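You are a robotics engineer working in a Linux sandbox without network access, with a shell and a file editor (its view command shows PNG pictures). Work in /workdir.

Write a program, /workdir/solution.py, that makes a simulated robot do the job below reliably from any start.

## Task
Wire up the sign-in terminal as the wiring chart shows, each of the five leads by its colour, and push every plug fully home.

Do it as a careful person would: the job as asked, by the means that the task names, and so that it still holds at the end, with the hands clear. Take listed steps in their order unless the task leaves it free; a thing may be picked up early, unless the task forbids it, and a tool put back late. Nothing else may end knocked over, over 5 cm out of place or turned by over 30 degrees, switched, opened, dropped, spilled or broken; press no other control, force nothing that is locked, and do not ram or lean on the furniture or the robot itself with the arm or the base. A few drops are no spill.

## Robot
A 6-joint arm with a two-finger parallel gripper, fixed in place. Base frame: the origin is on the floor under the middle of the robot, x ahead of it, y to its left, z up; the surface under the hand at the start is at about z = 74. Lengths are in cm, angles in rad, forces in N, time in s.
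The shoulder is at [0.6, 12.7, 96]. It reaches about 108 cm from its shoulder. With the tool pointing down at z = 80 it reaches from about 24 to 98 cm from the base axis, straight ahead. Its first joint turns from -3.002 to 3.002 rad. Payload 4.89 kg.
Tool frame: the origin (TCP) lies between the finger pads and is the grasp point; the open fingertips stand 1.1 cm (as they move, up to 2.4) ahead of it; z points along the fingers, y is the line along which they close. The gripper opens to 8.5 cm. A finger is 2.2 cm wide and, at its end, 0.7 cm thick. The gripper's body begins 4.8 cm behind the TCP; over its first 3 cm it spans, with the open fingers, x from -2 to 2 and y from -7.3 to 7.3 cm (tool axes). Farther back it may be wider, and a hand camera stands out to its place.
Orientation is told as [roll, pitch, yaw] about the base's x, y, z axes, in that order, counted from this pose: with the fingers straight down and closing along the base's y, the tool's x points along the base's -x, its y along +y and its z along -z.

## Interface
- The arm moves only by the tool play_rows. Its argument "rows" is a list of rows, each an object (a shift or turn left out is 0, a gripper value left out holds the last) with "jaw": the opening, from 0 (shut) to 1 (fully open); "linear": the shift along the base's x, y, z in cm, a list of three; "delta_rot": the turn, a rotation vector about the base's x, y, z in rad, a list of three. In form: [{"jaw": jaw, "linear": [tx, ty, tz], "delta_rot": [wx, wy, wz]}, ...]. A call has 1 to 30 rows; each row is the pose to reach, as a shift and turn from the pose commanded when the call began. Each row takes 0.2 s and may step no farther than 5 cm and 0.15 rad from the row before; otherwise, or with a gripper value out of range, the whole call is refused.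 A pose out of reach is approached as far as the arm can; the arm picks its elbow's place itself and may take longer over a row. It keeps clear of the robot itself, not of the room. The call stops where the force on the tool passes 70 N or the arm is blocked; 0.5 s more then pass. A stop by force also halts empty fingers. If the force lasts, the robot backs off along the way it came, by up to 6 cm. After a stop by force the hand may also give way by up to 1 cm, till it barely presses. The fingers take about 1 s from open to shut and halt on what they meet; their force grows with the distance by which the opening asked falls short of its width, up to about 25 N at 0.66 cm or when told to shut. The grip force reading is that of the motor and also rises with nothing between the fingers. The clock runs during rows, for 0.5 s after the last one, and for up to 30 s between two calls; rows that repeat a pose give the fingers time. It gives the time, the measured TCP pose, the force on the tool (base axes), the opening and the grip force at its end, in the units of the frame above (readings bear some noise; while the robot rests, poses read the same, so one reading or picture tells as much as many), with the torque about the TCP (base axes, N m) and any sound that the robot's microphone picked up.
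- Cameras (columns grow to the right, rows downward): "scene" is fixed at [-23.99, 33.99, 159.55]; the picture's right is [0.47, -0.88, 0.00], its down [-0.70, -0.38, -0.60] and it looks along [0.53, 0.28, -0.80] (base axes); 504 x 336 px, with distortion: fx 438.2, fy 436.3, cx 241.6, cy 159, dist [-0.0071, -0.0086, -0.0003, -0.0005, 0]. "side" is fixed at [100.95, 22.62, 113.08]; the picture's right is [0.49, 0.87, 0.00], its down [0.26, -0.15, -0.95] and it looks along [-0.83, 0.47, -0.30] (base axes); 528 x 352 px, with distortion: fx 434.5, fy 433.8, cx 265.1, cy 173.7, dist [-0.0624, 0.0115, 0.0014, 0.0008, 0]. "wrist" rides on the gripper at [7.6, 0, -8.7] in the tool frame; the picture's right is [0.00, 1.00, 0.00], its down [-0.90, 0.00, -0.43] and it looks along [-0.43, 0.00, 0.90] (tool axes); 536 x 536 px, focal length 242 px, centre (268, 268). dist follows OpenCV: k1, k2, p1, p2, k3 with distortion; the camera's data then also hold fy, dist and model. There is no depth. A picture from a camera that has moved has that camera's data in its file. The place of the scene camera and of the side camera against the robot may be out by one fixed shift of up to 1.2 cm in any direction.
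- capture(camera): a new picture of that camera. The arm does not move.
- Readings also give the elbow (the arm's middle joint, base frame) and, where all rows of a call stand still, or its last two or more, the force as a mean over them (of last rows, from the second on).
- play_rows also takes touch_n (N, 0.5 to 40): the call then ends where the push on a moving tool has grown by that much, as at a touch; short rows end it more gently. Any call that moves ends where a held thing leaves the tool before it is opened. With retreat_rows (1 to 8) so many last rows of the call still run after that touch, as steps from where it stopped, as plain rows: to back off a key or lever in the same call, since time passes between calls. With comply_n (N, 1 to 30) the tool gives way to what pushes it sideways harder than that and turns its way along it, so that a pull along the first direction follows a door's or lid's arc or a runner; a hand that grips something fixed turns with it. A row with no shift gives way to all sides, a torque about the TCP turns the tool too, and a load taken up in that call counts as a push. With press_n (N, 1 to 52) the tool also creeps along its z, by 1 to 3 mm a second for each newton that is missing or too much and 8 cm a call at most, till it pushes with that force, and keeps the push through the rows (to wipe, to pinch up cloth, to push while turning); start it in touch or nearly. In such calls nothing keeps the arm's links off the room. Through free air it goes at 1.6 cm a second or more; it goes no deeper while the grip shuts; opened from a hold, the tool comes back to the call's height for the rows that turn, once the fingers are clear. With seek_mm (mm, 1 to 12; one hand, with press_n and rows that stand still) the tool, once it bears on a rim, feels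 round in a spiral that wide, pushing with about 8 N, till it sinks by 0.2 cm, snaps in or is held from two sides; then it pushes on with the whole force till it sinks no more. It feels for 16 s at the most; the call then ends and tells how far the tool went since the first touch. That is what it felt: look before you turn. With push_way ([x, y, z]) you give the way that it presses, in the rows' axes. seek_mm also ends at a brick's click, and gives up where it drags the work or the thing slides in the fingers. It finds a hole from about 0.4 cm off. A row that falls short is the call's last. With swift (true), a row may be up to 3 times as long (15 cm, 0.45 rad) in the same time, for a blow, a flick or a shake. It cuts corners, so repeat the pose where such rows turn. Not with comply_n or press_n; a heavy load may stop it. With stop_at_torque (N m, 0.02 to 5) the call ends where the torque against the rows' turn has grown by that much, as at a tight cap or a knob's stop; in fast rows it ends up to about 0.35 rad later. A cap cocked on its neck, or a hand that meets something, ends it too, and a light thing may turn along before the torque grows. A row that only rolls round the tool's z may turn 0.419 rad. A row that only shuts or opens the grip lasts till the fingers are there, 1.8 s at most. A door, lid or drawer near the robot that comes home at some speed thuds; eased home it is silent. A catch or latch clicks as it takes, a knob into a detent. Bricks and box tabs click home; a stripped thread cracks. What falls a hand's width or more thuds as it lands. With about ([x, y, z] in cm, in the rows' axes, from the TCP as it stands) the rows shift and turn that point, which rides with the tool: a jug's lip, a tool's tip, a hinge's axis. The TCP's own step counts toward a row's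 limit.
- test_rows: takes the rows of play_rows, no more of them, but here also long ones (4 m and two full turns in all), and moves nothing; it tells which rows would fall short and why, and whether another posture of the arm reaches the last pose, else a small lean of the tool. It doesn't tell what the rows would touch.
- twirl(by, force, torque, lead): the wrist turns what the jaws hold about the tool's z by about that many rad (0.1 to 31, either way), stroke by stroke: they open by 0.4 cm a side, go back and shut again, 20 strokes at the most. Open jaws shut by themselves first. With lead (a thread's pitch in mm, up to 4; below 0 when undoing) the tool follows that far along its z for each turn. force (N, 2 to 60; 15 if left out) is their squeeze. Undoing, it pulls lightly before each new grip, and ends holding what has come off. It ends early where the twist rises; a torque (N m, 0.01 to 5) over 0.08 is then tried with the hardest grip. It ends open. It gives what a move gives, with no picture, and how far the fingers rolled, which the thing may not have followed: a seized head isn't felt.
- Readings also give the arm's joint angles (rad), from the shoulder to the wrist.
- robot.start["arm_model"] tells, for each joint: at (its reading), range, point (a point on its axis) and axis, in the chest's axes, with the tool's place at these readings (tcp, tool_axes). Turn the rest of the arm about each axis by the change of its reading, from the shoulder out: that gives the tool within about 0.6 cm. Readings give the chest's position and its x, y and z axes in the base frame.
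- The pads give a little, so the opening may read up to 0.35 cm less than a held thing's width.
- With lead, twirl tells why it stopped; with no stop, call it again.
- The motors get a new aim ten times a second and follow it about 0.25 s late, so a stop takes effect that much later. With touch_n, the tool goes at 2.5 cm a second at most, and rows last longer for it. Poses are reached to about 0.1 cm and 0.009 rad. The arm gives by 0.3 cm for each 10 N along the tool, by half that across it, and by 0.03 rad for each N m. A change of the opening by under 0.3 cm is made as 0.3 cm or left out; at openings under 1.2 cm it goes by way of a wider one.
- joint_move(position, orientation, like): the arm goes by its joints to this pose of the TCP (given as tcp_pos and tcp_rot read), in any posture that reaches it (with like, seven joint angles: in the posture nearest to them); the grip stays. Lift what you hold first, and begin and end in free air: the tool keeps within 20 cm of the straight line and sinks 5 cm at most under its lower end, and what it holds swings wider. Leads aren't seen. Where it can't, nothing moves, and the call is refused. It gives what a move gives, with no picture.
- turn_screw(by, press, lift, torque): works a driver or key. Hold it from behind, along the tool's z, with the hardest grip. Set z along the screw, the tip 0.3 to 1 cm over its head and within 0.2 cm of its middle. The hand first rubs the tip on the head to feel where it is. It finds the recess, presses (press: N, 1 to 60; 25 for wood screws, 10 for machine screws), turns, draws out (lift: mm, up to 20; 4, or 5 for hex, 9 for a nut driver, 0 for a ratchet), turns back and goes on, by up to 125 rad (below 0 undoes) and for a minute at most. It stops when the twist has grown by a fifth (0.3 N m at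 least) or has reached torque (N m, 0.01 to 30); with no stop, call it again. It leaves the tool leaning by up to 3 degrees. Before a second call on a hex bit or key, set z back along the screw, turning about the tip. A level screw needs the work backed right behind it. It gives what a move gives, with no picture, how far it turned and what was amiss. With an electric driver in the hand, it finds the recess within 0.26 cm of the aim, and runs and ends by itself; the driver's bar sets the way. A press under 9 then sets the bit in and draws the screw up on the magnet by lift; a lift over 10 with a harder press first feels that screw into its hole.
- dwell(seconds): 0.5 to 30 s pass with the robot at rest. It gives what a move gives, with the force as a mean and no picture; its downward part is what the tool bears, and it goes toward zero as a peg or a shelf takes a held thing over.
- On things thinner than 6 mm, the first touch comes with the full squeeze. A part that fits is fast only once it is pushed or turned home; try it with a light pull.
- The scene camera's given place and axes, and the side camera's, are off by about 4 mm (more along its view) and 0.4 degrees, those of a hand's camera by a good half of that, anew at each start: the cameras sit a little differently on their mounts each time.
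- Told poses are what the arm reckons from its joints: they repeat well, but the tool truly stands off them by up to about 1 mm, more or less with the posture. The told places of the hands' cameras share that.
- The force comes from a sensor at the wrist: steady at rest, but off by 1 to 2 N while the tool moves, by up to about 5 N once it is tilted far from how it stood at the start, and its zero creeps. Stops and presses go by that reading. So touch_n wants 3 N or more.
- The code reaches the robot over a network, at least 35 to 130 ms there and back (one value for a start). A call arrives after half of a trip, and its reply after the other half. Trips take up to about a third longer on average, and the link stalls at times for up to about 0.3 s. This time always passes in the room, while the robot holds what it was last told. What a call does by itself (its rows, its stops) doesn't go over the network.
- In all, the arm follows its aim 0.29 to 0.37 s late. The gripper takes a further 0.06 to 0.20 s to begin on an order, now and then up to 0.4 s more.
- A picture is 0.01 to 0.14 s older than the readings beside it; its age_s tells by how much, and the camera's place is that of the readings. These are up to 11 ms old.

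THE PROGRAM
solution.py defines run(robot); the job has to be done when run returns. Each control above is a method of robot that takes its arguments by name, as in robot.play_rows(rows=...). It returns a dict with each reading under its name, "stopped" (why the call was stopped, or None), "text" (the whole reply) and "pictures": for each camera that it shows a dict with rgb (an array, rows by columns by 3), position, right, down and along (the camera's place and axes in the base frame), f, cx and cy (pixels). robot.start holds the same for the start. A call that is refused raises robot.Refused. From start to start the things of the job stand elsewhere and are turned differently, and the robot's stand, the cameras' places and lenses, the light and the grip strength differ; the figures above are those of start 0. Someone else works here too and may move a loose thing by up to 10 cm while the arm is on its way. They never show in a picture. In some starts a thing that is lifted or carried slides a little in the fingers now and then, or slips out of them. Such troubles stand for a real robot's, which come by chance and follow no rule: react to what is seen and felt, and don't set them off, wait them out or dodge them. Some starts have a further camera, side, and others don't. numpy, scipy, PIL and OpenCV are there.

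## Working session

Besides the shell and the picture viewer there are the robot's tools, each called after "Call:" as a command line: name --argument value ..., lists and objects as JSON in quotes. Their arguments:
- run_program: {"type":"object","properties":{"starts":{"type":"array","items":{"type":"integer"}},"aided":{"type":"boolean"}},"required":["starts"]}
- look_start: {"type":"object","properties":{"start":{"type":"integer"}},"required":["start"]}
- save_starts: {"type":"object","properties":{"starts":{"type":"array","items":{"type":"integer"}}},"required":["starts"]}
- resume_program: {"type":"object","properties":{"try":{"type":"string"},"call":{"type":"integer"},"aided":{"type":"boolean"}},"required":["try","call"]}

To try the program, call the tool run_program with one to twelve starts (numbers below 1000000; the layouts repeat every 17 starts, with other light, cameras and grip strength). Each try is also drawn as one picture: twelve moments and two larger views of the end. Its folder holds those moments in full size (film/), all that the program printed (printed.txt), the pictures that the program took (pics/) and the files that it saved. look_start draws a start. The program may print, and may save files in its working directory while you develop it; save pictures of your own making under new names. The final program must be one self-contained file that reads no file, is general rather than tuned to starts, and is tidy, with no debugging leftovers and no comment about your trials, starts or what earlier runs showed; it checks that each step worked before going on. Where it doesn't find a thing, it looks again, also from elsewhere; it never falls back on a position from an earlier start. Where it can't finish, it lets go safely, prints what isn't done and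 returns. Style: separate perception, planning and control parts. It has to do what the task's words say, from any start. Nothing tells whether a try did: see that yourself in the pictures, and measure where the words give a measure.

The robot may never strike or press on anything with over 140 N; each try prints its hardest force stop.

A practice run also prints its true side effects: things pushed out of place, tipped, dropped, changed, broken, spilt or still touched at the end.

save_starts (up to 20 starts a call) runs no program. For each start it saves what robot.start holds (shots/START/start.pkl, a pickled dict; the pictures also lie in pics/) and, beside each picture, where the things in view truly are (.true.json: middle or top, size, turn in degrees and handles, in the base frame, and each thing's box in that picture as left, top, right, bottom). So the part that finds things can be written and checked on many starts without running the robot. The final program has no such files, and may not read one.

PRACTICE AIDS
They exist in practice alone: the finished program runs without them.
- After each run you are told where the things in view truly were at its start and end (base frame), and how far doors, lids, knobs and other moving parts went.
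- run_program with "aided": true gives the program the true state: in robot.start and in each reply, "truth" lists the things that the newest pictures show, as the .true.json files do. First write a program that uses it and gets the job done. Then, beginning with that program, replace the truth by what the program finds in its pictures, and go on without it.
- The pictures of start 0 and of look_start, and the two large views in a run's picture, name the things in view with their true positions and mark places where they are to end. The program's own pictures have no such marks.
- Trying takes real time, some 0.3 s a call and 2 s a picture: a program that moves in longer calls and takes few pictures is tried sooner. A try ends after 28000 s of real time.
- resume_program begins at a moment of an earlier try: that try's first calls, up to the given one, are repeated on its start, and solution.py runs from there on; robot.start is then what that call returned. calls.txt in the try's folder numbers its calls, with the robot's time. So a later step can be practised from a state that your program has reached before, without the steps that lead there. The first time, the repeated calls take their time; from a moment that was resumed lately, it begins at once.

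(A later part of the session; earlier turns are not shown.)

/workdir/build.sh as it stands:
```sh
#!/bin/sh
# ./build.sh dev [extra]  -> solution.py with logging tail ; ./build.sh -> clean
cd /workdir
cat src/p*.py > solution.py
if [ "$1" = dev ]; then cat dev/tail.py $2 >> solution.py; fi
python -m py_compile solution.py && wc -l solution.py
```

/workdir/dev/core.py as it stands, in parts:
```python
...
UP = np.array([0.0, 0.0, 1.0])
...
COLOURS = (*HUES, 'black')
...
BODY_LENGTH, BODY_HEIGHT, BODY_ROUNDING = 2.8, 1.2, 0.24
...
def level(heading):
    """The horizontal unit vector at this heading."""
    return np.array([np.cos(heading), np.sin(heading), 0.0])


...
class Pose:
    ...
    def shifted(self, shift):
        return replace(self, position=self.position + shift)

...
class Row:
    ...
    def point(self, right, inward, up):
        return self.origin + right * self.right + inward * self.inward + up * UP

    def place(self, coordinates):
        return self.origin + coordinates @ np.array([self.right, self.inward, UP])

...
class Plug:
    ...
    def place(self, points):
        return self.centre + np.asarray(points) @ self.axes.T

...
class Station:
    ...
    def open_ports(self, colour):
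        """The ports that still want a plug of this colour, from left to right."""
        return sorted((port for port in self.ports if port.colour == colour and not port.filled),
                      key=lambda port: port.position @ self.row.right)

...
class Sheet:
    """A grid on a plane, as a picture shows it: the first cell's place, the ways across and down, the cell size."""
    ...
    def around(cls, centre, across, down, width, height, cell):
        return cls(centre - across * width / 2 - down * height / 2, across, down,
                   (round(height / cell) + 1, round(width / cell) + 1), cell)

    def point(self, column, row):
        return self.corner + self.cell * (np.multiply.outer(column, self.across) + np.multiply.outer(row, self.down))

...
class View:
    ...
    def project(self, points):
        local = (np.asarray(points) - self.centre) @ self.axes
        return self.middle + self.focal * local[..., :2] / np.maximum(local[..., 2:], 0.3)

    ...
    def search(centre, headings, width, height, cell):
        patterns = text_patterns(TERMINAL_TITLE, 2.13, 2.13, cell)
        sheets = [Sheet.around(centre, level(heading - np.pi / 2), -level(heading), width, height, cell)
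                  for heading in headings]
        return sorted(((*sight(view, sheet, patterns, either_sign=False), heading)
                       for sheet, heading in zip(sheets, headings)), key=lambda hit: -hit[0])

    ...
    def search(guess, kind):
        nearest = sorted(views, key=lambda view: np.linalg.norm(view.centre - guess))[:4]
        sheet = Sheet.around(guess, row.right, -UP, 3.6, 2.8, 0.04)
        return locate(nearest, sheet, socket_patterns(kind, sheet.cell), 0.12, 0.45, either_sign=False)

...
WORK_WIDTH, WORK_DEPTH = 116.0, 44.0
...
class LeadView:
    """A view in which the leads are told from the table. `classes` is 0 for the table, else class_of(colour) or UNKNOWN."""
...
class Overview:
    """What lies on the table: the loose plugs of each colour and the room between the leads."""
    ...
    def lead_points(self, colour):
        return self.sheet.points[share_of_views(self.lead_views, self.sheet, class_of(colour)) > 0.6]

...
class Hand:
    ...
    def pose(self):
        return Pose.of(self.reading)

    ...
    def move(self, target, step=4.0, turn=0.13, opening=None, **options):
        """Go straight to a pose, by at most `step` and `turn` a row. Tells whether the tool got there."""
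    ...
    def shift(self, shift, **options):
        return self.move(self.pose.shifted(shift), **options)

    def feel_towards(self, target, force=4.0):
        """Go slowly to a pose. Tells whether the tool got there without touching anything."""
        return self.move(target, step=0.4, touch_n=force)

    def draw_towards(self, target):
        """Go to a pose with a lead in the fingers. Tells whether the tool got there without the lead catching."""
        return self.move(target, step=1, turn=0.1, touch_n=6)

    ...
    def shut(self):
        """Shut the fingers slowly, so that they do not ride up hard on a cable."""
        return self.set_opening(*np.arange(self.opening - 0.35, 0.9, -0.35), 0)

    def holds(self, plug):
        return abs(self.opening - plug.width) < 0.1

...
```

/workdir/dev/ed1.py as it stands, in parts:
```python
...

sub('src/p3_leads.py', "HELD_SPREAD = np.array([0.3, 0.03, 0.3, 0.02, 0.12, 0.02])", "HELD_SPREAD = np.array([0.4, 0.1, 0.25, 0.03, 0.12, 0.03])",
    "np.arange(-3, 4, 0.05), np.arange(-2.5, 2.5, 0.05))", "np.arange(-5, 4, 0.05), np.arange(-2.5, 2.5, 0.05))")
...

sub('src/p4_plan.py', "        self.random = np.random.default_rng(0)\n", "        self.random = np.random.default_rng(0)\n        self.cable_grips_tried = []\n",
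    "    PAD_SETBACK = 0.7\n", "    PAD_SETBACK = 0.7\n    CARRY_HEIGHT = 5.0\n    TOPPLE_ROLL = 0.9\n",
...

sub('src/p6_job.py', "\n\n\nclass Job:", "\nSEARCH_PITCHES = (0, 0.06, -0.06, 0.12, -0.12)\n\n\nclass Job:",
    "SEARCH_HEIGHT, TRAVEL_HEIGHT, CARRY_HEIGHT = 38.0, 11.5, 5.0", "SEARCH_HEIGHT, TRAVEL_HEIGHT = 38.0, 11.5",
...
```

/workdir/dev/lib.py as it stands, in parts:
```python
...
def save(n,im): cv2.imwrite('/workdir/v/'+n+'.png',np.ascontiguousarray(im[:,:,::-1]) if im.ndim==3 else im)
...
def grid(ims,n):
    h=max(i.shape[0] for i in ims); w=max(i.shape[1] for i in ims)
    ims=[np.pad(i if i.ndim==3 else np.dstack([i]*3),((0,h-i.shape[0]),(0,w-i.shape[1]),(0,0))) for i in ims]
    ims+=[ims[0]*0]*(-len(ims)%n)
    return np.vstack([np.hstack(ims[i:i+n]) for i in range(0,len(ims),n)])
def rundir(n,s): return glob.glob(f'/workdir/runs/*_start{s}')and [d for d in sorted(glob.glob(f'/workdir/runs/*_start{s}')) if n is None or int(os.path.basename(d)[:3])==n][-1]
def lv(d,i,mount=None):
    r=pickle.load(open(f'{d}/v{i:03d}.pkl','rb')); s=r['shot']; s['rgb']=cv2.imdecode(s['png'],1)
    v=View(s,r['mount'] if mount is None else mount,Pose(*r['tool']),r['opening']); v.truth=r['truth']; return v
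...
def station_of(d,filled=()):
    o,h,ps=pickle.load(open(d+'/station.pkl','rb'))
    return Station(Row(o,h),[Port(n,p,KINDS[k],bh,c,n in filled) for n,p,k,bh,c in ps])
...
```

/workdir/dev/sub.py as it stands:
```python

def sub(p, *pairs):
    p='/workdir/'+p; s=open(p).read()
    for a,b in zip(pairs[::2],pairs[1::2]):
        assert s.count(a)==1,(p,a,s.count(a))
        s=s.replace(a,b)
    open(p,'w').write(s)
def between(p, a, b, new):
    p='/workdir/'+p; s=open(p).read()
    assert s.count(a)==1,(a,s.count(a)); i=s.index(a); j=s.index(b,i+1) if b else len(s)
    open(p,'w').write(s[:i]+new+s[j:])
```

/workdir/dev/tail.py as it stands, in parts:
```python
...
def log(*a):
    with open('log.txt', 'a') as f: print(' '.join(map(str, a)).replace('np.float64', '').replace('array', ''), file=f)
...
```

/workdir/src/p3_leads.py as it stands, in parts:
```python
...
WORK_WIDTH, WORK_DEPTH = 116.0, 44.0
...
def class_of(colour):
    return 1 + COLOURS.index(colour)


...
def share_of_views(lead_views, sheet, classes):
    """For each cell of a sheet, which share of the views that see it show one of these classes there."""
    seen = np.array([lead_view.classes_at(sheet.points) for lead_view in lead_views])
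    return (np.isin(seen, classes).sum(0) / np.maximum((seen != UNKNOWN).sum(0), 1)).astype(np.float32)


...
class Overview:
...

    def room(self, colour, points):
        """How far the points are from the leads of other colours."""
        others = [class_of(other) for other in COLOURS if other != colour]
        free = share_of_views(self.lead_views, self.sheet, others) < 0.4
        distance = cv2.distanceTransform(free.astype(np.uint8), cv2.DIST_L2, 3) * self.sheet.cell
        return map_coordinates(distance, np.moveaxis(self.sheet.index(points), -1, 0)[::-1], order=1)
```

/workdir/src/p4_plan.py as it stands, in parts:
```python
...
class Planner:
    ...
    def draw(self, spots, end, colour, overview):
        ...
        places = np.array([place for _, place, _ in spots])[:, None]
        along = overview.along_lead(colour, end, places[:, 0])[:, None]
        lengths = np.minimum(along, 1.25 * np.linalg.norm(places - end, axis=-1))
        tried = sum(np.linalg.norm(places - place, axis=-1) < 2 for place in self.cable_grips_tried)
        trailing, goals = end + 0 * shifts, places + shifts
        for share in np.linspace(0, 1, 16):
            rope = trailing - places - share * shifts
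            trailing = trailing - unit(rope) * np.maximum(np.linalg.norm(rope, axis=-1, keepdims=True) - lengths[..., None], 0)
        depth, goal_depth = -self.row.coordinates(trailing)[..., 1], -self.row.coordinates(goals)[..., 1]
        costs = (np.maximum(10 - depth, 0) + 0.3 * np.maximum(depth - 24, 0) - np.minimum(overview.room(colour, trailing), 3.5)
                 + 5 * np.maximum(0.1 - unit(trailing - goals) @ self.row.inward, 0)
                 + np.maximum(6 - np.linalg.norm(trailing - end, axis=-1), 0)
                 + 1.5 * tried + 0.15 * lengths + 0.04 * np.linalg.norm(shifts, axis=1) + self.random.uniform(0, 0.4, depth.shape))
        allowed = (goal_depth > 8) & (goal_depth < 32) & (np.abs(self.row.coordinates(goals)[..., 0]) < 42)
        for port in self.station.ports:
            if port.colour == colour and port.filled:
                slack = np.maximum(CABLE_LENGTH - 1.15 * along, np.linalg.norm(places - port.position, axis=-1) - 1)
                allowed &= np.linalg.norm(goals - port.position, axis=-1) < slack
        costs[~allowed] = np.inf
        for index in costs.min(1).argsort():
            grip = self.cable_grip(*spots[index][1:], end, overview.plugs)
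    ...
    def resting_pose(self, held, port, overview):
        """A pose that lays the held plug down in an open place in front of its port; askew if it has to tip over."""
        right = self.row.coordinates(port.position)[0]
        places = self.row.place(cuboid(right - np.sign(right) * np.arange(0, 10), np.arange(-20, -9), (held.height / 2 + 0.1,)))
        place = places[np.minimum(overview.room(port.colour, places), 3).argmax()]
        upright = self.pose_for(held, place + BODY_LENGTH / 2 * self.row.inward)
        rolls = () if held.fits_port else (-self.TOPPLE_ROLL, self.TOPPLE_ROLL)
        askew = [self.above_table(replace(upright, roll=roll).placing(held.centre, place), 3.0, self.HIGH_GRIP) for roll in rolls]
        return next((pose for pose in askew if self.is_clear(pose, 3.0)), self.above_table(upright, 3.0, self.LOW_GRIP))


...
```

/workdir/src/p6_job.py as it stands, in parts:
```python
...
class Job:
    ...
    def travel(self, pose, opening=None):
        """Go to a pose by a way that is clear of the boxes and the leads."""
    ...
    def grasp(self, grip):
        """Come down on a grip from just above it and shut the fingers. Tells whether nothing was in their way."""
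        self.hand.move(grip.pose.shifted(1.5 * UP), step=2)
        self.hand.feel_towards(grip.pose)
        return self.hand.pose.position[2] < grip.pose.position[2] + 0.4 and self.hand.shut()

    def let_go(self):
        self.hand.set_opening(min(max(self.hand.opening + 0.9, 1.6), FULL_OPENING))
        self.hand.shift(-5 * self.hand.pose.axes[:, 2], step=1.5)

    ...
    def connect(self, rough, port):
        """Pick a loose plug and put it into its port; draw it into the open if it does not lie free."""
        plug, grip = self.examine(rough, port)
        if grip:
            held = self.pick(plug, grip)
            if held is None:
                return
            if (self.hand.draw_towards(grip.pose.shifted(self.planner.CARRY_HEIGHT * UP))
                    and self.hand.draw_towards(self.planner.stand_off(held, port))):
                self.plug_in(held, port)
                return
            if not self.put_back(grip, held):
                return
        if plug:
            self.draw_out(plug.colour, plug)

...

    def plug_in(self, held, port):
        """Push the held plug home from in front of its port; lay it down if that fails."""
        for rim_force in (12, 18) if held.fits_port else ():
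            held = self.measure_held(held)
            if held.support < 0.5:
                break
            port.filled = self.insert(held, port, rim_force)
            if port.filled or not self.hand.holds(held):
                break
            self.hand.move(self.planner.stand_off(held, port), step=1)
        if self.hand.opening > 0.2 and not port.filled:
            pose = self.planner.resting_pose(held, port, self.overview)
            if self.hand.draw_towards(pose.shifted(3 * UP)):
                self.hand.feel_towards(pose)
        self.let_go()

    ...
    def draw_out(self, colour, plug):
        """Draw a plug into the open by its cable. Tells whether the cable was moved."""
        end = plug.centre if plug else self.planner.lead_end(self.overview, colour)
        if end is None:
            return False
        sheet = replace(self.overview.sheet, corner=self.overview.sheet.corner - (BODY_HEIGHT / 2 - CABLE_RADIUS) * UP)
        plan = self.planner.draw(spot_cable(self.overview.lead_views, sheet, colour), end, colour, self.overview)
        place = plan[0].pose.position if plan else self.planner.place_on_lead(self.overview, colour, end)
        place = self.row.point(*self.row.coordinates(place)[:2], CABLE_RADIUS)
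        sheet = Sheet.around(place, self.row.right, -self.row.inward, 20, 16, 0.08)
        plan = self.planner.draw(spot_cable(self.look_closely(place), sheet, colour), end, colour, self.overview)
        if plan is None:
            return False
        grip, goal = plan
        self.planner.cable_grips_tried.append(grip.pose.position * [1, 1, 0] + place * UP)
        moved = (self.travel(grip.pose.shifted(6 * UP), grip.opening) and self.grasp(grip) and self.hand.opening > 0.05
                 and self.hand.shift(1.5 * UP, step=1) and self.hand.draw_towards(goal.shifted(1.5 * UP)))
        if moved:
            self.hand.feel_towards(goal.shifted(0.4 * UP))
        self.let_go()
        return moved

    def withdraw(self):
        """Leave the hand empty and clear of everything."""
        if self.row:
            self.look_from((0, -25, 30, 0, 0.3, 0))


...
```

View /workdir/v/a.png

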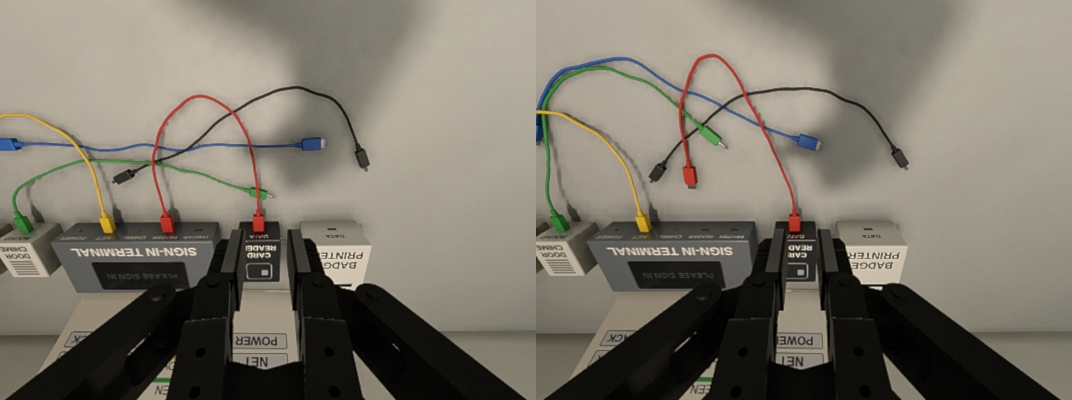

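```bash
cd /workdir/dev && cat > ed2.py <<'EOF'
from sub import *
between('src/p3_leads.py', "    def room(self", "        distance = cv2", '''    def room(self, colours, points):
        """How far the points are from the leads of these colours."""
        free = share_of_views(self.lead_views, self.sheet, [class_of(colour) for colour in colours]) < 0.4
''')
sub('src/p3_leads.py', "distance = cv2.distanceTransform(free.astype(np.uint8), cv2.DIST_L2, 3) * self.sheet.cell", "distance = np.minimum(cv2.distanceTransform(free.astype(np.uint8), cv2.DIST_L2, 3) * self.sheet.cell, WORK_WIDTH)")
sub('src/p4_plan.py', "overview.room(colour, trailing)", "overview.room(others, trailing)",
    "overview.room(port.colour, places)", "overview.room(set(COLOURS) - {port.colour}, places)",
    "        depth, goal_depth =", '''        others = set(COLOURS) - {colour}
        wired = [other for other in others if not self.station.open_ports(other)]
        hooks_wired = overview.room(wired, np.linspace(places + 0 * shifts, goals, 16)).min(0) < 1.2
        depth, goal_depth =''',
    "+ 1.5 * tried +", "+ 8 * hooks_wired + 1.5 * tried +")
between('src/p6_job.py', "            if not self.put_back(grip, held):", "    def plug_in", '''            if not (self.hand.shut() and self.hand.holds(held)):
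                self.let_go()
                return
            self.put_back(grip)
        if plug:
            self.draw_out(plug.colour, plug)

    def put_back(self, grip):
        """Take a lead that has caught on something back to where it was picked."""
        self.hand.move(grip.pose.shifted((self.hand.pose.position - grip.pose.position) @ UP * UP), step=1, turn=0.1)
        self.hand.feel_towards(grip.pose.shifted(0.2 * UP))
        self.let_go()

''')
between('src/p6_job.py', "        moved = (self.travel", "    def withdraw", '''        if not (self.travel(grip.pose.shifted(6 * UP), grip.opening) and self.grasp(grip) and self.hand.opening > 0.05):
            self.let_go()
            return False
        if not (self.hand.shift(1.5 * UP, step=1) and self.hand.draw_towards(goal.shifted(1.5 * UP))):
            self.put_back(grip)
            return False
        self.hand.feel_towards(goal.shifted(0.4 * UP))
        self.let_go()
        return True

''')
EOF
python ed2.py && cd .. && ./build.sh dev
```

```text
1589 solution.py
```

Call:
run_program --starts '[9,1,2,4,5,6]' --aided true

```text
start 9: the program ran to its end; ended at 995 s after 622 calls; force stops 0; side effects: none; picture: runs/021_start9/film.png
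truly, at the start (base frame, cm): blue lead middle [31.5, 58.3, 74.2]; blue plug middle [53.5, 54.9, 74.6], turned -99.0 degrees; blue plug middle [9.6, 61.6, 74.6], turned 81.0 degrees; red lead middle [36.3, 47.3, 74.2]; red plug middle [14.3, 49.9, 74.6], turned 83.0 degrees; red plug middle [58.3, 44.7, 74.6], turned -97.0 degrees; green lead middle [39.9, 61.0, 74.5]; green plug middle [61.8, 64.1, 74.6], turned -87.0 degrees; green plug middle [18.2, 60.9, 74.8], turned 76.0 degrees; yellow lead middle [57.0, 49.0, 74.2]; yellow plug middle [34.6, 50.1, 74.6], turned 87.0 degrees; yellow plug middle [79.3, 47.9, 74.6], turned -93.0 degrees; black lead middle [47.3, 59.8, 74.2]; black plug middle [69.2, 56.5, 74.6], turned -99.0 degrees; black plug middle [25.8, 64.6, 74.6], turned 76.0 degrees; wiring chart middle [50.3, 87.4, 88.7], turned 2.0 degrees
truly, at the end (base frame, cm): blue lead middle [25.3, 54.9, 75.3]; blue plug middle [36.4, 65.5, 77.0], turned 0.0 degrees; blue plug middle [14.5, 65.5, 77.0], turned 0.0 degrees; red lead middle [33.1, 54.2, 75.4]; red plug middle [26.5, 65.5, 77.0], turned 0.0 degrees; red plug middle [41.2, 65.5, 77.0], turned 0.0 degrees; green lead middle [54.7, 54.6, 75.3]; green plug middle [64.3, 65.8, 77.0], turned 0.0 degrees; green plug middle [46.0, 65.8, 77.0], turned 0.0 degrees; yellow lead middle [61.6, 54.8, 75.6]; yellow plug middle [50.8, 65.7, 77.0], turned 0.0 degrees; yellow plug middle [72.8, 65.7, 77.0], turned 0.0 degrees; black lead middle [68.2, 55.7, 75.4]; black plug middle [81.3, 65.5, 77.0], turned 0.0 degrees; black plug middle [55.6, 65.5, 77.0], turned 0.0 degrees; wiring chart middle [50.3, 87.4, 88.7], turned 2.0 degrees

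start 1: the program ran to its end; ended at 1087 s after 654 calls; force stops 0; side effects: none; picture: runs/021_start1/film.png
truly, at the start (base frame, cm): blue lead middle [21.5, 50.4, 74.2]; blue plug middle [42.7, 55.3, 74.6], turned -87.0 degrees; blue plug middle [0.5, 43.9, 74.6], turned 103.0 degrees; red lead middle [29.2, 44.7, 74.2]; red plug middle [7.1, 44.0, 74.6], turned 92.0 degrees; red plug middle [51.4, 45.5, 74.6], turned -88.0 degrees; green lead middle [37.2, 60.4, 74.2]; green plug middle [59.3, 56.7, 74.6], turned -99.0 degrees; green plug middle [15.1, 64.1, 74.6], turned 80.0 degrees; yellow lead middle [35.9, 49.1, 74.3]; yellow plug middle [14.2, 51.4, 74.7], turned 72.0 degrees; yellow plug middle [58.1, 50.6, 74.6], turned -87.0 degrees; black lead middle [17.3, 60.0, 74.2]; black plug middle [39.4, 59.0, 74.6], turned -93.0 degrees; black plug middle [-4.9, 61.0, 74.6], turned 87.0 degrees; wiring chart middle [23.5, 88.5, 88.7], turned 1.0 degrees
truly, at the end (base frame, cm): blue lead middle [10.9, 54.9, 75.3]; blue plug middle [21.4, 65.5, 77.0], turned 0.0 degrees; blue plug middle [-0.5, 65.5, 77.0], turned 0.0 degrees; red lead middle [26.0, 59.9, 76.7]; red plug middle [11.8, 65.4, 77.0], turned 9.0 degrees; red plug middle [26.3, 65.5, 77.0], turned 2.0 degrees; green lead middle [39.2, 54.7, 75.2]; green plug middle [49.3, 65.8, 77.0], turned 0.0 degrees; green plug middle [31.0, 65.8, 77.0], turned 0.0 degrees; yellow lead middle [46.2, 55.0, 75.5]; yellow plug middle [35.8, 65.7, 77.0], turned 0.0 degrees; yellow plug middle [57.8, 65.7, 77.0], turned 0.0 degrees; black lead middle [53.8, 55.7, 75.3]; black plug middle [66.3, 65.5, 77.0], turned 0.0 degrees; black plug middle [40.6, 65.6, 77.0], turned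 0.0 degrees; wiring chart middle [23.5, 88.5, 88.7], turned 1.0 degrees

start 2: the program ran to its end; ended at 877 s after 548 calls; force stops 0; side effects: none; picture: runs/021_start2/film.png
truly, at the start (base frame, cm): blue lead middle [32.2, 47.1, 74.3]; blue plug middle [53.7, 51.1, 74.8], turned -88.0 degrees; blue plug middle [10.8, 42.8, 74.6], turned 91.0 degrees; red lead middle [29.0, 46.0, 74.2]; red plug middle [6.9, 46.9, 74.6], turned 89.0 degrees; red plug middle [51.2, 45.6, 74.6], turned -90.0 degrees; green lead middle [42.3, 62.1, 74.3]; green plug middle [64.6, 61.2, 74.6], turned -91.0 degrees; green plug middle [19.9, 63.2, 74.6], turned 89.0 degrees; yellow lead middle [40.0, 51.6, 74.2]; yellow plug middle [17.6, 51.3, 74.6], turned 91.0 degrees; yellow plug middle [62.3, 51.8, 74.6], turned -86.0 degrees; black lead middle [29.6, 61.0, 74.2]; black plug middle [51.6, 63.2, 74.6], turned -85.0 degrees; black plug middle [7.6, 59.0, 74.6], turned 92.0 degrees
truly, at the end (base frame, cm): blue lead middle [15.0, 54.9, 75.3]; blue plug middle [26.4, 65.6, 77.0], turned 0.0 degrees; blue plug middle [4.5, 65.6, 77.0], turned 0.0 degrees; red lead middle [23.1, 54.2, 75.4]; red plug middle [16.5, 65.6, 77.0], turned 0.0 degrees; red plug middle [31.2, 65.6, 77.0], turned 0.0 degrees; green lead middle [44.6, 54.7, 75.2]; green plug middle [54.3, 65.8, 77.0], turned 0.0 degrees; green plug middle [36.0, 65.8, 77.0], turned 0.0 degrees; yellow lead middle [51.2, 54.9, 75.4]; yellow plug middle [40.8, 65.8, 77.0], turned 0.0 degrees; yellow plug middle [62.8, 65.7, 77.0], turned 0.0 degrees; black lead middle [57.8, 56.0, 75.4]; black plug middle [71.3, 65.6, 77.0], turned 0.0 degrees; black plug middle [45.6, 65.6, 77.0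], turned 0.0 degrees; wiring chart middle [38.7, 88.5, 88.7], turned -1.0 degrees

start 4: the program ran to its end; ended at 945 s after 612 calls; force stops 0; side effects: none; picture: runs/021_start4/film.png
truly, at the start (base frame, cm): blue lead middle [23.9, 59.3, 74.2]; blue plug middle [46.1, 59.1, 74.6], turned -91.0 degrees; blue plug middle [1.8, 59.6, 74.6], turned 90.0 degrees; red lead middle [46.5, 49.5, 74.3]; red plug middle [24.6, 48.3, 74.6], turned 86.0 degrees; red plug middle [68.4, 51.8, 74.6], turned -86.0 degrees; green lead middle [28.1, 63.9, 74.3]; green plug middle [48.8, 70.9, 74.6], turned -72.0 degrees; green plug middle [7.3, 64.8, 74.6], turned 68.0 degrees; yellow lead middle [43.6, 49.4, 74.2]; yellow plug middle [21.9, 54.4, 74.6], turned 85.0 degrees; yellow plug middle [65.4, 44.5, 74.6], turned -94.0 degrees; black lead middle [48.2, 66.6, 74.2]; black plug middle [70.3, 66.7, 74.6], turned -92.0 degrees; black plug middle [26.2, 68.2, 74.6], turned 84.0 degrees
truly, at the end (base frame, cm): blue lead middle [19.9, 60.0, 75.3]; blue plug middle [31.4, 70.5, 77.0], turned 0.0 degrees; blue plug middle [9.5, 70.5, 77.0], turned 0.0 degrees; red lead middle [28.2, 59.2, 75.4]; red plug middle [21.5, 70.5, 77.0], turned 0.0 degrees; red plug middle [36.3, 70.5, 77.0], turned 0.0 degrees; green lead middle [50.2, 59.8, 75.4]; green plug middle [59.3, 70.8, 77.0], turned 0.0 degrees; green plug middle [41.0, 70.8, 77.0], turned 0.0 degrees; yellow lead middle [56.6, 59.9, 75.5]; yellow plug middle [45.8, 70.7, 77.0], turned 0.0 degrees; yellow plug middle [67.9, 70.7, 77.0], turned 0.0 degrees; black lead middle [63.3, 60.6, 75.3]; black plug middle [76.3, 70.5, 77.0], turned 0.0 degrees; black plug middle [50.6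, 70.6, 77.0], turned 0.0 degrees; wiring chart middle [40.9, 94.7, 88.7], turned -1.0 degrees

start 5: the program ran to its end; ended at 1057 s after 644 calls; force stops 0; side effects: none; picture: runs/021_start5/film.png
truly, at the start (base frame, cm): blue lead middle [29.1, 54.6, 74.2]; blue plug middle [51.2, 56.5, 74.6], turned -84.0 degrees; blue plug middle [7.0, 53.4, 74.6], turned 91.0 degrees; red lead middle [47.1, 49.8, 74.2]; red plug middle [25.0, 51.1, 74.6], turned 87.0 degrees; red plug middle [69.2, 48.5, 74.6], turned -93.0 degrees; green lead middle [38.2, 62.0, 74.2]; green plug middle [60.6, 61.9, 74.6], turned -90.0 degrees; green plug middle [15.8, 62.1, 74.6], turned 90.0 degrees; yellow lead middle [38.6, 44.5, 74.2]; yellow plug middle [16.9, 49.8, 74.6], turned 76.0 degrees; yellow plug middle [60.3, 39.2, 74.6], turned -104.0 degrees; black lead middle [42.9, 54.4, 74.3]; black plug middle [65.0, 54.4, 74.6], turned -90.0 degrees; black plug middle [21.1, 56.8, 74.7], turned 72.0 degrees
truly, at the end (base frame, cm): blue lead middle [14.7, 55.2, 75.3]; blue plug middle [26.4, 65.5, 77.0], turned 0.0 degrees; blue plug middle [4.5, 65.5, 77.0], turned 0.0 degrees; red lead middle [23.2, 54.2, 75.4]; red plug middle [16.5, 65.6, 77.0], turned 0.0 degrees; red plug middle [31.2, 65.5, 77.0], turned 0.0 degrees; green lead middle [43.0, 55.0, 75.3]; green plug middle [54.3, 65.8, 77.0], turned 0.0 degrees; green plug middle [36.0, 65.7, 77.0], turned 0.0 degrees; yellow lead middle [51.1, 55.0, 75.3]; yellow plug middle [40.8, 65.8, 77.0], turned 0.0 degrees; yellow plug middle [62.8, 65.8, 77.0], turned 0.0 degrees; black lead middle [58.9, 56.2, 75.2]; black plug middle [71.3, 65.6, 77.0], turned 0.0 degrees; black plug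 middle [45.6, 65.6, 77.0], turned 0.0 degrees; wiring chart middle [35.9, 86.6, 88.7], turned 5.0 degrees

start 6: the program ran to its end; ended at 1176 s after 684 calls; force stops 0; side effects: none; picture: runs/021_start6/film.png
truly, at the start (base frame, cm): blue lead middle [22.2, 54.3, 74.2]; blue plug middle [44.3, 55.9, 74.6], turned -86.0 degrees; blue plug middle [0.1, 52.8, 74.6], turned 94.0 degrees; red lead middle [34.9, 44.7, 74.2]; red plug middle [13.3, 49.2, 74.6], turned 72.0 degrees; red plug middle [56.5, 40.3, 74.6], turned -102.0 degrees; green lead middle [36.4, 63.0, 74.2]; green plug middle [58.8, 63.5, 74.6], turned -91.0 degrees; green plug middle [14.1, 60.8, 74.6], turned 98.0 degrees; yellow lead middle [42.3, 49.6, 74.2]; yellow plug middle [20.1, 50.7, 74.6], turned 81.0 degrees; yellow plug middle [64.6, 49.7, 74.6], turned -90.0 degrees; black lead middle [25.7, 63.7, 74.3]; black plug middle [46.9, 58.7, 74.6], turned -114.0 degrees; black plug middle [3.6, 65.0, 74.6], turned 88.0 degrees
truly, at the end (base frame, cm): blue lead middle [16.7, 55.2, 75.2]; blue plug middle [26.4, 65.5, 77.0], turned 0.0 degrees; blue plug middle [4.5, 65.5, 77.0], turned 0.0 degrees; red lead middle [23.8, 54.2, 75.4]; red plug middle [16.5, 65.5, 77.0], turned 0.0 degrees; red plug middle [31.3, 65.5, 77.0], turned 0.0 degrees; green lead middle [44.3, 54.5, 75.4]; green plug middle [54.3, 65.8, 77.0], turned 0.0 degrees; green plug middle [36.0, 65.8, 77.0], turned 0.0 degrees; yellow lead middle [51.1, 55.9, 75.3]; yellow plug middle [40.8, 65.7, 77.0], turned 0.0 degrees; yellow plug middle [62.9, 65.7, 77.0], turned 0.0 degrees; black lead middle [56.5, 56.6, 75.5]; black plug middle [71.3, 65.5, 77.0], turned 0.0 degrees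; black plug middle [45.6, 65.6, 77.0], turned 0.0 degrees; wiring chart middle [35.2, 87.0, 88.7], turned 3.0 degrees
```

```bash
cd /workdir && cat > dev/brief.sh <<'EOF'
#!/bin/sh
# brief.sh rundir : the log without routine lines
tail -n +4 /workdir/runs/$1/log.txt | grep -vE "^  (last|pick x|insert True|inspect|push HOME|draw_out True)" | grep -vE "^  grasp True.*dz-?0.[01]|^  held.* s(1.00|0.[89])|^  close.* s(1.00|0.[89]).*\[0, [01]\]" | sed -E 's/ setbacks / sb/; s/cov.beside //; s/ roll-?[0-9]+ / /; s/ open[0-9.]+//; s/[ ]+/ /g; s/\(\(?//g; s/\)\)?//g; s/stopped in row//; s/the force on the tool changed by as much as was asked; the com/TOUCH/' | awk '/drawplan/{d=$0; next} {if(d){print d; d=""} print}' | cut -c1-${2:-170}
EOF
dev/brief.sh 021_start1; grep inspect runs/021_start1/log.txt | grep red
```

```text
TASK t66 v16 CHIME DRAW green [-15.8 -2.8 0.6] h171 r-1 s1.00 seen 10 of 10 sb0
 drawplan 6 end [-15.8 -2.8 0.6] [-11.2, -4. , 2.8], 2.97, [-22.5, -15.3, 2.8], 1.77
TASK t110 v21 DOOR CHIME connect green [13.4 -5.7 0.6] h11 r0 s1.00 seen 10 of 10 sb0
TASK t178 v28 CHIME connect green [-19.4 -14.9 0.6] h167 r-1 s1.00 seen 9 of 9 sb0
TASK t250 v35 POWER PACK connect black [ 8.3 -7.9 0.6] h-2 r-0 s1.00 seen 8 of 8 sb0
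TASK t324 v42 POWER DRAW black [ -2.2 -10.8 0.7] h165 r-1 s1.00 seen 7 of 7 sb0
 drawplan 4 end [ -2.2 -10.8 0.7] [ 18.4, -13.4, 2.5], 3.32, [ 39.6, -19.1, 2.5], 3.23
TASK t371 v47 POWER DRAW None seen 6 of 7 sb0
 drawplan 7 end [ -5.2 -18.1 0.6] [ 24. , -20.4, 2.6], 2.62, [ 40. , -20.4, 2.6], 2.65
 grasp True lean0.15 roll-0.00 dz0.32 w 0.0 41.7
 draw_out False
TASK t404 v52 POWER DRAW None seen 6 of 7 sb1
 drawplan 7 end [ -5.2 -18.1 0.6] [ 24.1, -20.6, 2.5], 2.62, [ 40.1, -20.6, 2.5], 2.65
TASK t447 v57 POWER DRAW black [ 31.1 -17.3 0.6] h147 r-0 s1.00 seen 7 of 7 sb1
 drawplan 6 end [ 31.1 -17.3 0.6] [ 35. , -20. , 2.5], 2.44, [ 36.8, -26.8, 2.5], 1.91
TASK t486 v62 POWER connect black [ 32.6 -24. 0.6] h145 r-0 s1.00 seen 7 of 7 sb1
TASK t559 v69 NETWORK BOX connect yellow [ 30.8 -12.7 0.6] h47 r-0 s0.98 seen 6 of 6 sb0
 close yellow [ 30.9 -13. 0.6] h47 r1 s0.96 err [ 0.06 0.16 -0.02] h-0 tilt 90 z[74.0, 75.2] [1, 1]
 drawplan 3 end [ 30.9 -13. 0.6] [ 25. , -18.2, 2.5], 0.52, [ 24.9, -29.2, 2.5], 1.14
TASK t604 v77 BADGE PRINTER connect blue [-22.4 -20.5 0.6] h-169 r1 s1.00 seen 6 of 6 sb1
TASK t671 v84 PRINTER DRAW blue [ 5.3 -15.3 0.5] h11 r-1 s1.00 seen 5 of 5 sb1
 drawplan 6 end [ 5.3 -15.3 0.5] [ 0.3, -16.2, 2.5], 0.17, [ -6.5, -18. , 2.5], 0.24
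TASK t707 v89 PRINTER DRAW blue [ -1.6 -16.5 0.6] h18 r-0 s1.00 seen 5 of 5 sb1
 drawplan 5 end [ -1.6 -16.5 0.6] [ -7.5, -18.1, 2.5], 0.17, [-14.2, -16.3, 2.5], -0.17
TASK t745 v94 PRINTER connect blue [ -7.4 -16.8 0.6] h4 r1 s1.00 seen 5 of 5 sb1
TASK t806 v101 CARD READER connect red [-23.7 -23. 0.6] h-178 r0 s1.00 seen 4 of 4 sb1
TASK t870 v108 READER connect red [ 11.3 -29.1 0.6] h-21 r2 s0.96 seen 3 of 3 sb1
TASK t938 v115 NETWORK BOX connect yellow [ 21.4 -21.6 0.6] h22 r-0 s0.81 seen 2 of 2 sb1
TASK t1005 v122 NET connect yellow [-12.1 -14.8 0.7] h-175 r-2 s0.99 seen 1 of 1 sb0
END t1087 v138 cpu105 []
  inspect red False [-0.09 -0.34 -0.05] s1.00 err [ 0.1   0.02 -0.07] h-2 tilt 90 z[76.4, 77.6]
  inspect red False [-0.06 -0.06  0.03] s0.92 err [0.06 0.1  0.  ] h-1 tilt 90 z[76.4, 77.6]
```

View /workdir/runs/021_start1/film.png

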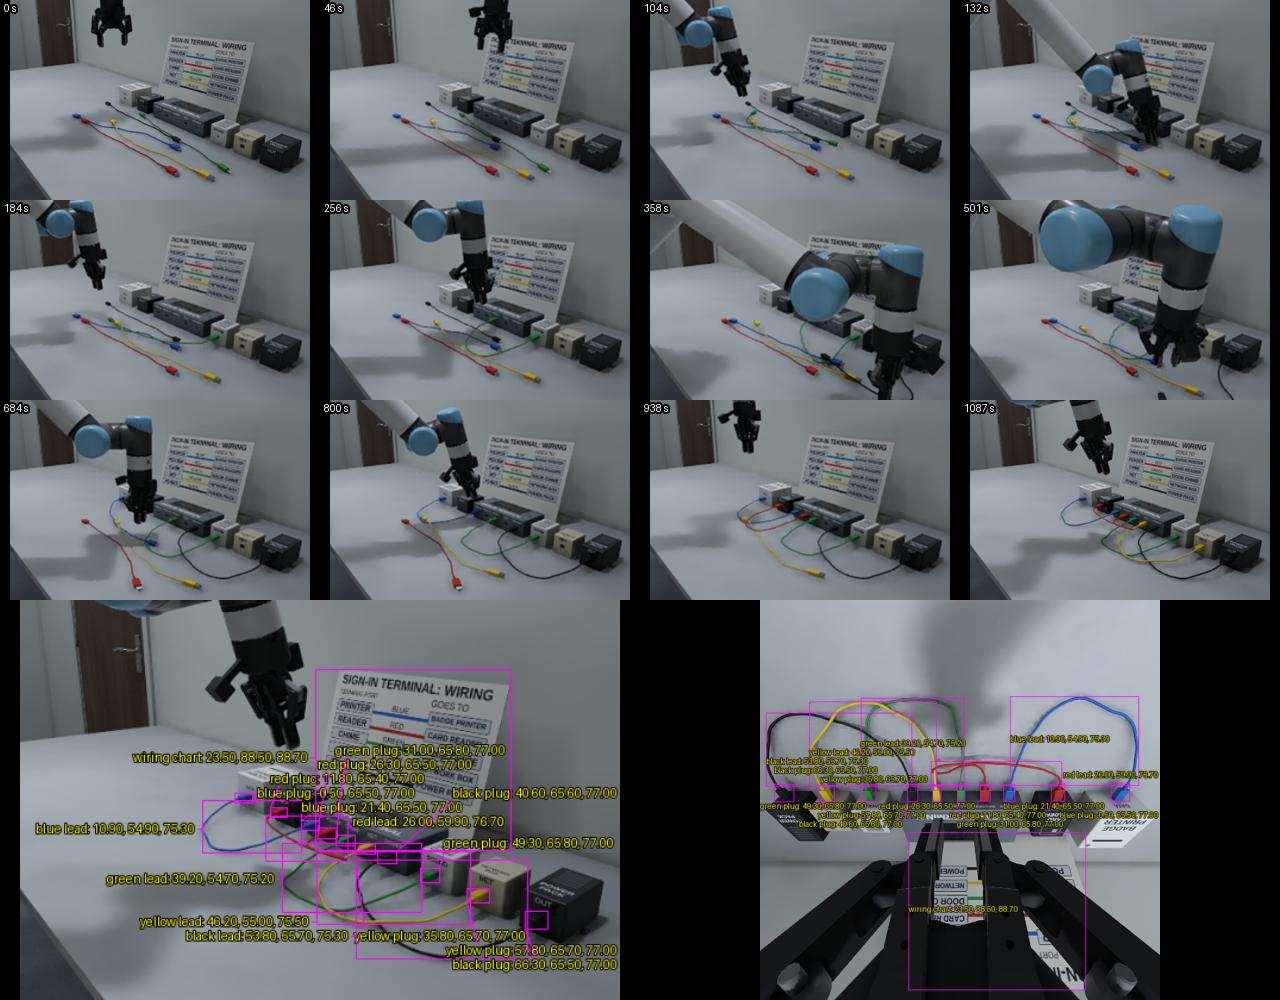

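```bash
cd /workdir && for s in 9 2 4 5 6; do echo == $s; dev/brief.sh 021_start$s 190 | awk '/^TASK.*connect/{if(0)print t; t=$0; next} {if(t && !/^TASK/ && !/^END/){print t}; t=""; print}' | sed -E 's/ seen [0-9]+ of [0-9]+//'; done
```

```text
== 9
TASK t67 v16 DOOR CHIME DRAW green [15.6 -2.7 0.6] h3 r-1 s1.00 sb0
 drawplan 10 end [15.6 -2.7 0.6] [ 2.4, -4.1, 2.8], 0.35, [ -3.3, -25.3, 2.8], 1.31
TASK t113 v21 POWER DRAW black [-20.3 -2.4 0.6] h154 r-2 s0.98 sb0
 drawplan 9 end [-20.3 -2.4 0.6] [-15.6, -4.8, 2.5], 2.62, [-34.7, -15.8, 2.5], 1.42
TASK t230 v33 CHIME DRAW green [-19.7 -15.1 0.6] h173 r-0 s0.99 sb0
 drawplan 1 end [-19.7 -15.1 0.6] [ -6.5, -15.2, 2.5], 3.32, [ 3. , -20.7, 2.5], 3.05
TASK t270 v38 CHIME connect green [ -9.9 -17.8 0.7] h160 r-0 s0.94 sb0
 close green [ -9.9 -17.8 0.6] h161 r-1 s0.93 err [-0.01 0.02 0.04] h1 tilt 89 z[74.0, 75.3] [1, 1]
 drawplan 1 end [ -9.9 -17.8 0.6] [ 13.9, -18.2, 2.5], 3.32, [ 24.5, -15.4, 2.5], 3.41
 grasp False lean0.00 roll-0.00 dz0.57 w 1.57 0.1
 draw_out False
TASK t376 v53 POWER PACK connect black [ 6.5 -12.2 0.7] h-17 r-5 s0.96 sb0
 held t415 v58 x-0.18 z2.53 lean21.0 s0.60 err [ 0.04 -0.07 0.16] h1 tilt 89 z[78.3, 79.6] rise 10 w 1.39
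 insert False
TASK t452 v61 POWER DRAW black [ -2.5 -18.2 0.9] h173 r1 s0.89 sb0
 drawplan 3 end [ -2.5 -18.2 0.9] [ 10.4, -15.8, 2.5], 3.32, [ 31.6, -21.5, 2.5], 2.97
TASK t500 v66 POWER DRAW black [ 19.9 -17.5 0.6] h116 r-0 s0.99 sb0
 drawplan 4 end [ 19.9 -17.5 0.6] [ 28.3, -25.6, 2.5], 2.97, [ 24.8, -19.5, 2.5], 3.35
END t995 v129 cpu106 []
== 2
TASK t68 v16 CHIME DRAW green [-15.8 -3.8 0.7] h178 r-0 s1.00 sb0
 drawplan 5 end [-15.8 -3.8 0.7] [-11.2, -4.3, 2.6], 2.97, [ 0.1, -15.6, 2.6], 2.25
TASK t110 v21 POWER PACK DRAW black [15.8 -3.7 0.6] h6 r-3 s0.98 sb0
 drawplan 8 end [15.8 -3.7 0.6] [11.2, -4.4, 2.6], 0.0, [ 8.4, -15.1, 2.6], 1.09
TASK t151 v26 DOOR CHIME DRAW green [35.1 -3.6 0.5] h12 r-3 s1.00 sb0
 drawplan 8 end [35.1 -3.6 0.5] [29.4, -4.7, 2.6], 0.17, [ 26.5, -15.4, 2.6], 1.09
END t877 v110 cpu89 []
== 4
mount [-0.1184, 0.0831, -0.1019, -0.0023, 0.0011, 0.0028]
station [40.89, 71.89, 74.01], 90.03, [-4.65, 0, 6.0, -19.36, 0, 6.0, 4.95, 1, 6.0, 26.95, 1, 6.0, 0.15, 2, 6.0, 18.44, 2, 6.2, -9.45, 0, 6.0, -31.36, 0, 7.5, 9.73, 3, 6.0, 35.45, 3, 6.0]
TASK t105 v27 DOOR CHIME DRAW green [ 7.7 -1.1 0.5] h18 r-0 s1.00 sb0
 drawplan 10 end [ 7.7 -1.1 0.5] [-1.6, -4.2, 2.6], 0.35, [ -7.3, -25.4, 2.6], 1.23
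TASK t150 v32 POWER DRAW black [-14.7 -3.7 0.6] h174 r1 s1.00 sb0
 drawplan 8 end [-14.7 -3.7 0.6] [-10.1, -4.6, 2.6], 2.97, [-13. , -15.2, 2.6], 1.77
TASK t320 v51 DOOR CHIME connect green [ -3.6 -16.6 0.7] h82 r-2 s1.00 sb0
 push JAMMED [-0.01 0.15] r-1 -1.28/3 -1.22/6 -1.22/10 -0.95/6 -0.90/7 -0.66/5 -0.63/7 -0.58/10 -0.57/11 -0.50/14 -0.50/17 -0.44/19 -0.40/22 -0.39/23 -0.38/27 -0.38/15
 push JAMMED [-0.01 0.19] r-4 -1.33/3 -1.23/6 -1.23/8 -1.20/11 -0.91/6 -0.87/8 -0.68/6 -0.66/11 -0.66/14 -0.66/17 -0.66/21 -0.65/24 -0.65/27 -0.65/12
TASK t571 v72 PRINTER DRAW blue [ 4.8 -12.8 0.7] h2 r0 s1.00 sb0
 drawplan 6 end [ 4.8 -12.8 0.7] [ -0.8, -13.1, 2.5], 0.0, [-10.4, -18.6, 2.5], 0.4
END t945 v121 cpu100 []
== 5
mount [-0.2271, -0.0904, -0.1528, 0.0052, 0.0024, 0.0063]
station [36.09, 66.87, 74.01], 90.05, [-4.92, 0, 6.0, -19.6, 0, 6.0, 4.67, 1, 6.0, 26.67, 1, 6.0, -0.13, 2, 6.0, 18.17, 2, 6.2, -9.7, 0, 6.0, -31.6, 0, 7.5, 9.46, 3, 6.0, 35.16, 3, 6.0]
TASK t319 v48 POWER DRAW black [ -3.5 -11.2 0.7] h173 r0 s1.00 sb0
 drawplan 6 end [ -3.5 -11.2 0.7] [ 20.2, -11.2, 2.5], 3.32, [ 35.6, -15.4, 2.5], 3.2
TASK t363 v53 POWER DRAW black [ 12.4 -11. 0.8] h160 r-4 s1.00 sb0
 drawplan 3 end [ 12.4 -11. 0.8] [ 18.6, -13.8, 2.5], 2.62, [ 26.6, -27.6, 2.5], 2.07
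TASK t539 v72 PRINTER connect blue [ 5.5 -12.3 0.6] h11 r0 s1.00 sb0
 move short t568 v76 [26.4 55.25 81.32] 1.57 at [29.53 55.07 81.38] 1.29  13: the force on the tool changed by as much as was asked; the co [] [2.7, 2.6, -0.3]
 put_back None
 drawplan 3 end [ 5.5 -12.3 0.6] [-11. , -13.2, 2.5], 0.17, [-22. , -13.1, 2.5], 0.15
TASK t618 v81 PRINTER DRAW blue [ -5.4 -11.5 0.7] h22 r0 s1.00 sb1
 drawplan 7 end [ -5.4 -11.5 0.7] [-13.8, -14.8, 2.5], 0.35, [-24.8, -14.8, 2.5], 0.09
TASK t792 v100 NET DRAW yellow [-12.1 -13.7 0.7] h166 r0 s0.95 sb0
 drawplan 2 end [-12.1 -13.7 0.7] [ 1.8, -13.7, 2.5], 3.32, [ 23.1, -19.4, 2.5], 3.11
 move short t820 v103 [59.19 47.47 77.98] 3.11 at [49.68 50.06 77.97] 3.2  2: TOUCH [] [-3.6, 4.1, 0.4]
 put_back None
 draw_out False
END t1056 v135 cpu107 []
== 6
TASK t70 v16 DOOR CHIME DRAW green [22.6 -3.3 0.6] h0 r-1 s1.00 sb0
 drawplan 7 end [22.6 -3.3 0.6] [ 4.5, -3.8, 2.6], 0.0, [ 4.5, -25.8, 2.6], 0.97
 grasp True lean0.00 roll0.15 dz0.33 w 0.0 31.8
 draw_out False
TASK t105 v21 POWER DRAW black [-32.4 -1.9 0.6] h178 r-3 s1.00 sb1
 drawplan 6 end [-32.4 -1.9 0.6] [ 5.9, -5.8, 2.5], 2.79, [ 5.9, -27.7, 2.5], 2.28
TASK t153 v26 DOOR CHIME DRAW green [22.6 -3.4 0.6] h0 r-2 s1.00 sb1
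 drawplan 10 end [22.6 -3.4 0.6] [-4.4, -4.2, 2.6], 0.17, [-15.4, -23.3, 2.6], 0.7
 move short t185 v29 [20.59 43.69 78.15] 0.7 at [22.54 47.04 78.16] 0.61  7: the held thing left the tool; the commanded pose is now the me [] [-0.1, 0.2, -0.8]
 put_back None
 draw_out False
TASK t346 v45 POWER DRAW black [-24.5 -4. 0.5] h121 r-3 s1.00 sb2
 drawplan 5 end [-24.5 -4. 0.5] [-21.6, -8.8, 2.5], 2.27, [-16.6, -13.8, 2.5], 2.43
TASK t386 v50 POWER DRAW black [-19.8 -9. 0.6] h122 r-3 s1.00 sb2
 drawplan 6 end [-19.8 -9. 0.6] [ -3.3, -24.4, 2.5], 2.62, [ 18.7, -24.4, 2.5], 3.04
 grasp True lean0.00 roll-0.00 dz0.27 w 0.24 41.6
TASK t642 v76 POWER PACK DRAW None sb2
 drawplan 3 end [-30.6 -1.7 0.6] [ 19.7, -18. , 2.5], 2.09, [ 12.9, -16.2, 2.5], 2.09
TASK t678 v81 POWER PACK DRAW None sb2
 drawplan 3 end [-30.6 -1.4 0.6] [ 19.9, -20.7, 2.5], 1.75, [ 23.4, -14.6, 2.5], 1.87
TASK t714 v86 POWER PACK connect black [ 23.6 -32.9 0.6] h-95 r-0 s1.00 sb2
 held t753 v91 x-0.40 z2.52 lean20.8 s0.77 err [ 0.04 -0.06 -0.01] h1 tilt 89 z[78.4, 79.7] rise -2 w 1.4
TASK t930 v107 DOOR CHIME DRAW green [14.6 -4.3 0.6] h56 r0 s1.00 sb2
 drawplan 11 end [14.6 -4.3 0.6] [ 5.5, -14.4, 2.5], 0.7, [-13.5, -25.4, 2.5], 0.47
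TASK t1048 v119 CHIME DRAW green [-11.2 -7.4 0.7] h130 r-0 s1.00 sb0
 drawplan 10 end [-11.2 -7.4 0.7] [ 0.7, -18.7, 2.5], 2.79, [ 21.9, -24.3, 2.5], 3.12
END t1176 v140 cpu108 []
```

```bash
cd /workdir/dev && head -3 ../runs/021_start4/log.txt | cut -c1-150; head -3 ../runs/021_start5/log.txt | cut -c1-150; cat >> lib.py <<'EOF'
def tasks(d):
    """(view number after overview, port name, kind, row coords or None, ports filled before, lines) per task"""
    out=[]; filled=[]
    for block in open(d+'/log.txt').read().split('TASK ')[1:]:
        m=re.match(r't\d+ v(\d+) ([A-Z ]+?) (DRAW|connect) (\w+)(?: \[(.*?)\])?',block)
        out.append((int(m[1]),m[2],m[3],m[5] and np.array(m[5].split(),float),tuple(filled),block))
        if 'insert True' in block: filled.append(m[2])
    return out
EOF
cat > t11.py <<'EOF'
from lib import *
for s in (1,9,2,4,5,6):
  d=rundir(21,s); out=[]
  for i,name,kind,uvw,filled,block in tasks(d):
    if kind!='connect' or '  pick x' not in block: continue
    st=station_of(d,filled); c=[p.colour for p in st.ports if p.name==name][0]
    wired=[k for k in COLOURS if not st.open_ports(k)]
    if not wired: continue
    o=Overview.__new__(Overview); o.lead_views=[LeadView(lv(d,j),st) for j in (i-2,i-1)]; row=st.row
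    o.sheet=Sheet.around(row.point(0, 2 - WORK_DEPTH / 2, BODY_HEIGHT / 2), row.right, -row.inward,WORK_WIDTH, WORK_DEPTH + 4, 0.15)
    P=o.lead_points(c); r=o.room(wired,P); near=np.linalg.norm(P-st.row.place(uvw),axis=1)[r<.6]
    out.append('%s %.0f%s'%(name,near.min() if len(near) else 99,'!'*('put_back' in block)))
  print(s,out)
EOF
python t11.py
```

```text
mount [(-0.157), (0.0631), (-0.0861), (-0.0022), (0.0009), (0.0027)]
wiring blue red green yellow black True
station None
mount [(-0.2327), (-0.1539), (-0.1293), (0.0059), (0.0024), (0.0064)]
wiring blue red green yellow black True
station None
1 ['POWER PACK 6', 'POWER 25', 'BADGE PRINTER 17', 'PRINTER 1', 'CARD READER 41', 'READER 0', 'NETWORK BOX 0', 'NET 1']
9 ['POWER PACK 5', 'POWER 0', 'BADGE PRINTER 1', 'PRINTER 1', 'NET 3', 'NETWORK BOX 2', 'CARD READER 1', 'READER 0']
2 ['DOOR CHIME 0', 'CHIME 0', 'NETWORK BOX 6', 'NET 10', 'BADGE PRINTER 16', 'PRINTER 1', 'CARD READER 41', 'READER 1']
4 ['DOOR CHIME 0', 'CHIME 0', 'BADGE PRINTER 1', 'PRINTER 1', 'CARD READER 1', 'READER 1', 'NETWORK BOX 1', 'NET 1']
5 ['POWER PACK 11', 'POWER 14', 'BADGE PRINTER 26', 'PRINTER 1!', 'PRINTER 1', 'NETWORK BOX 0', 'NET 1', 'CARD READER 1', 'READER 1']
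6 ['NETWORK BOX 99', 'NET 99', 'POWER 12', 'POWER PACK 18', 'CARD READER 45', 'READER 1', 'DOOR CHIME 0', 'CHIME 0']
```

```bash
cd /workdir/dev && cat > t12.py <<'EOF'
from lib import *
ims=[]
for s,i,u,w,h in ((1,49,24.0,-20.4,2.62),(6,18,4.5,-3.8,0.0),(6,52,-3.3,-24.4,2.62),(9,46,13.9,-18.2,3.32)):
    d=rundir(21,s); st=station_of(d); v=lv(d,i); p=st.row.point(u,w,0.2); im=v.rgb.copy(); k=5
    c=v.project(p).round().astype(int); pad=np.pad(im,((100,100),(100,100),(0,0)))
    im=cv2.resize(pad[c[1]+50:c[1]+150,c[0]+50:c[0]+150],None,fx=3,fy=3,interpolation=cv2.INTER_CUBIC)
    for side in (-1,1):
        q=np.array([p+level(h)*a+level(h+np.pi/2)*side*b for a,b in ((-1.1,.8),(1.1,.8),(1.1,1.55),(-1.1,1.55))])
        cv2.polylines(im,[((v.project(q)-c+50.5)*3).astype(np.int32)],True,(255,0,255),1)
    ims.append(im)
save('a',grid(ims,4))
EOF
python t12.py
```

```text
Traceback (most recent call last):
  File "/workdir/dev/t12.py", line 6, in <module>
    im=cv2.resize(pad[c[1]+50:c[1]+150,c[0]+50:c[0]+150],None,fx=3,fy=3,interpolation=cv2.INTER_CUBIC)
cv2.error: OpenCV(4.12.0) /io/opencv/modules/imgproc/src/resize.cpp:4208: error: (-215:Assertion failed) !ssize.empty() in function 'resize'
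```

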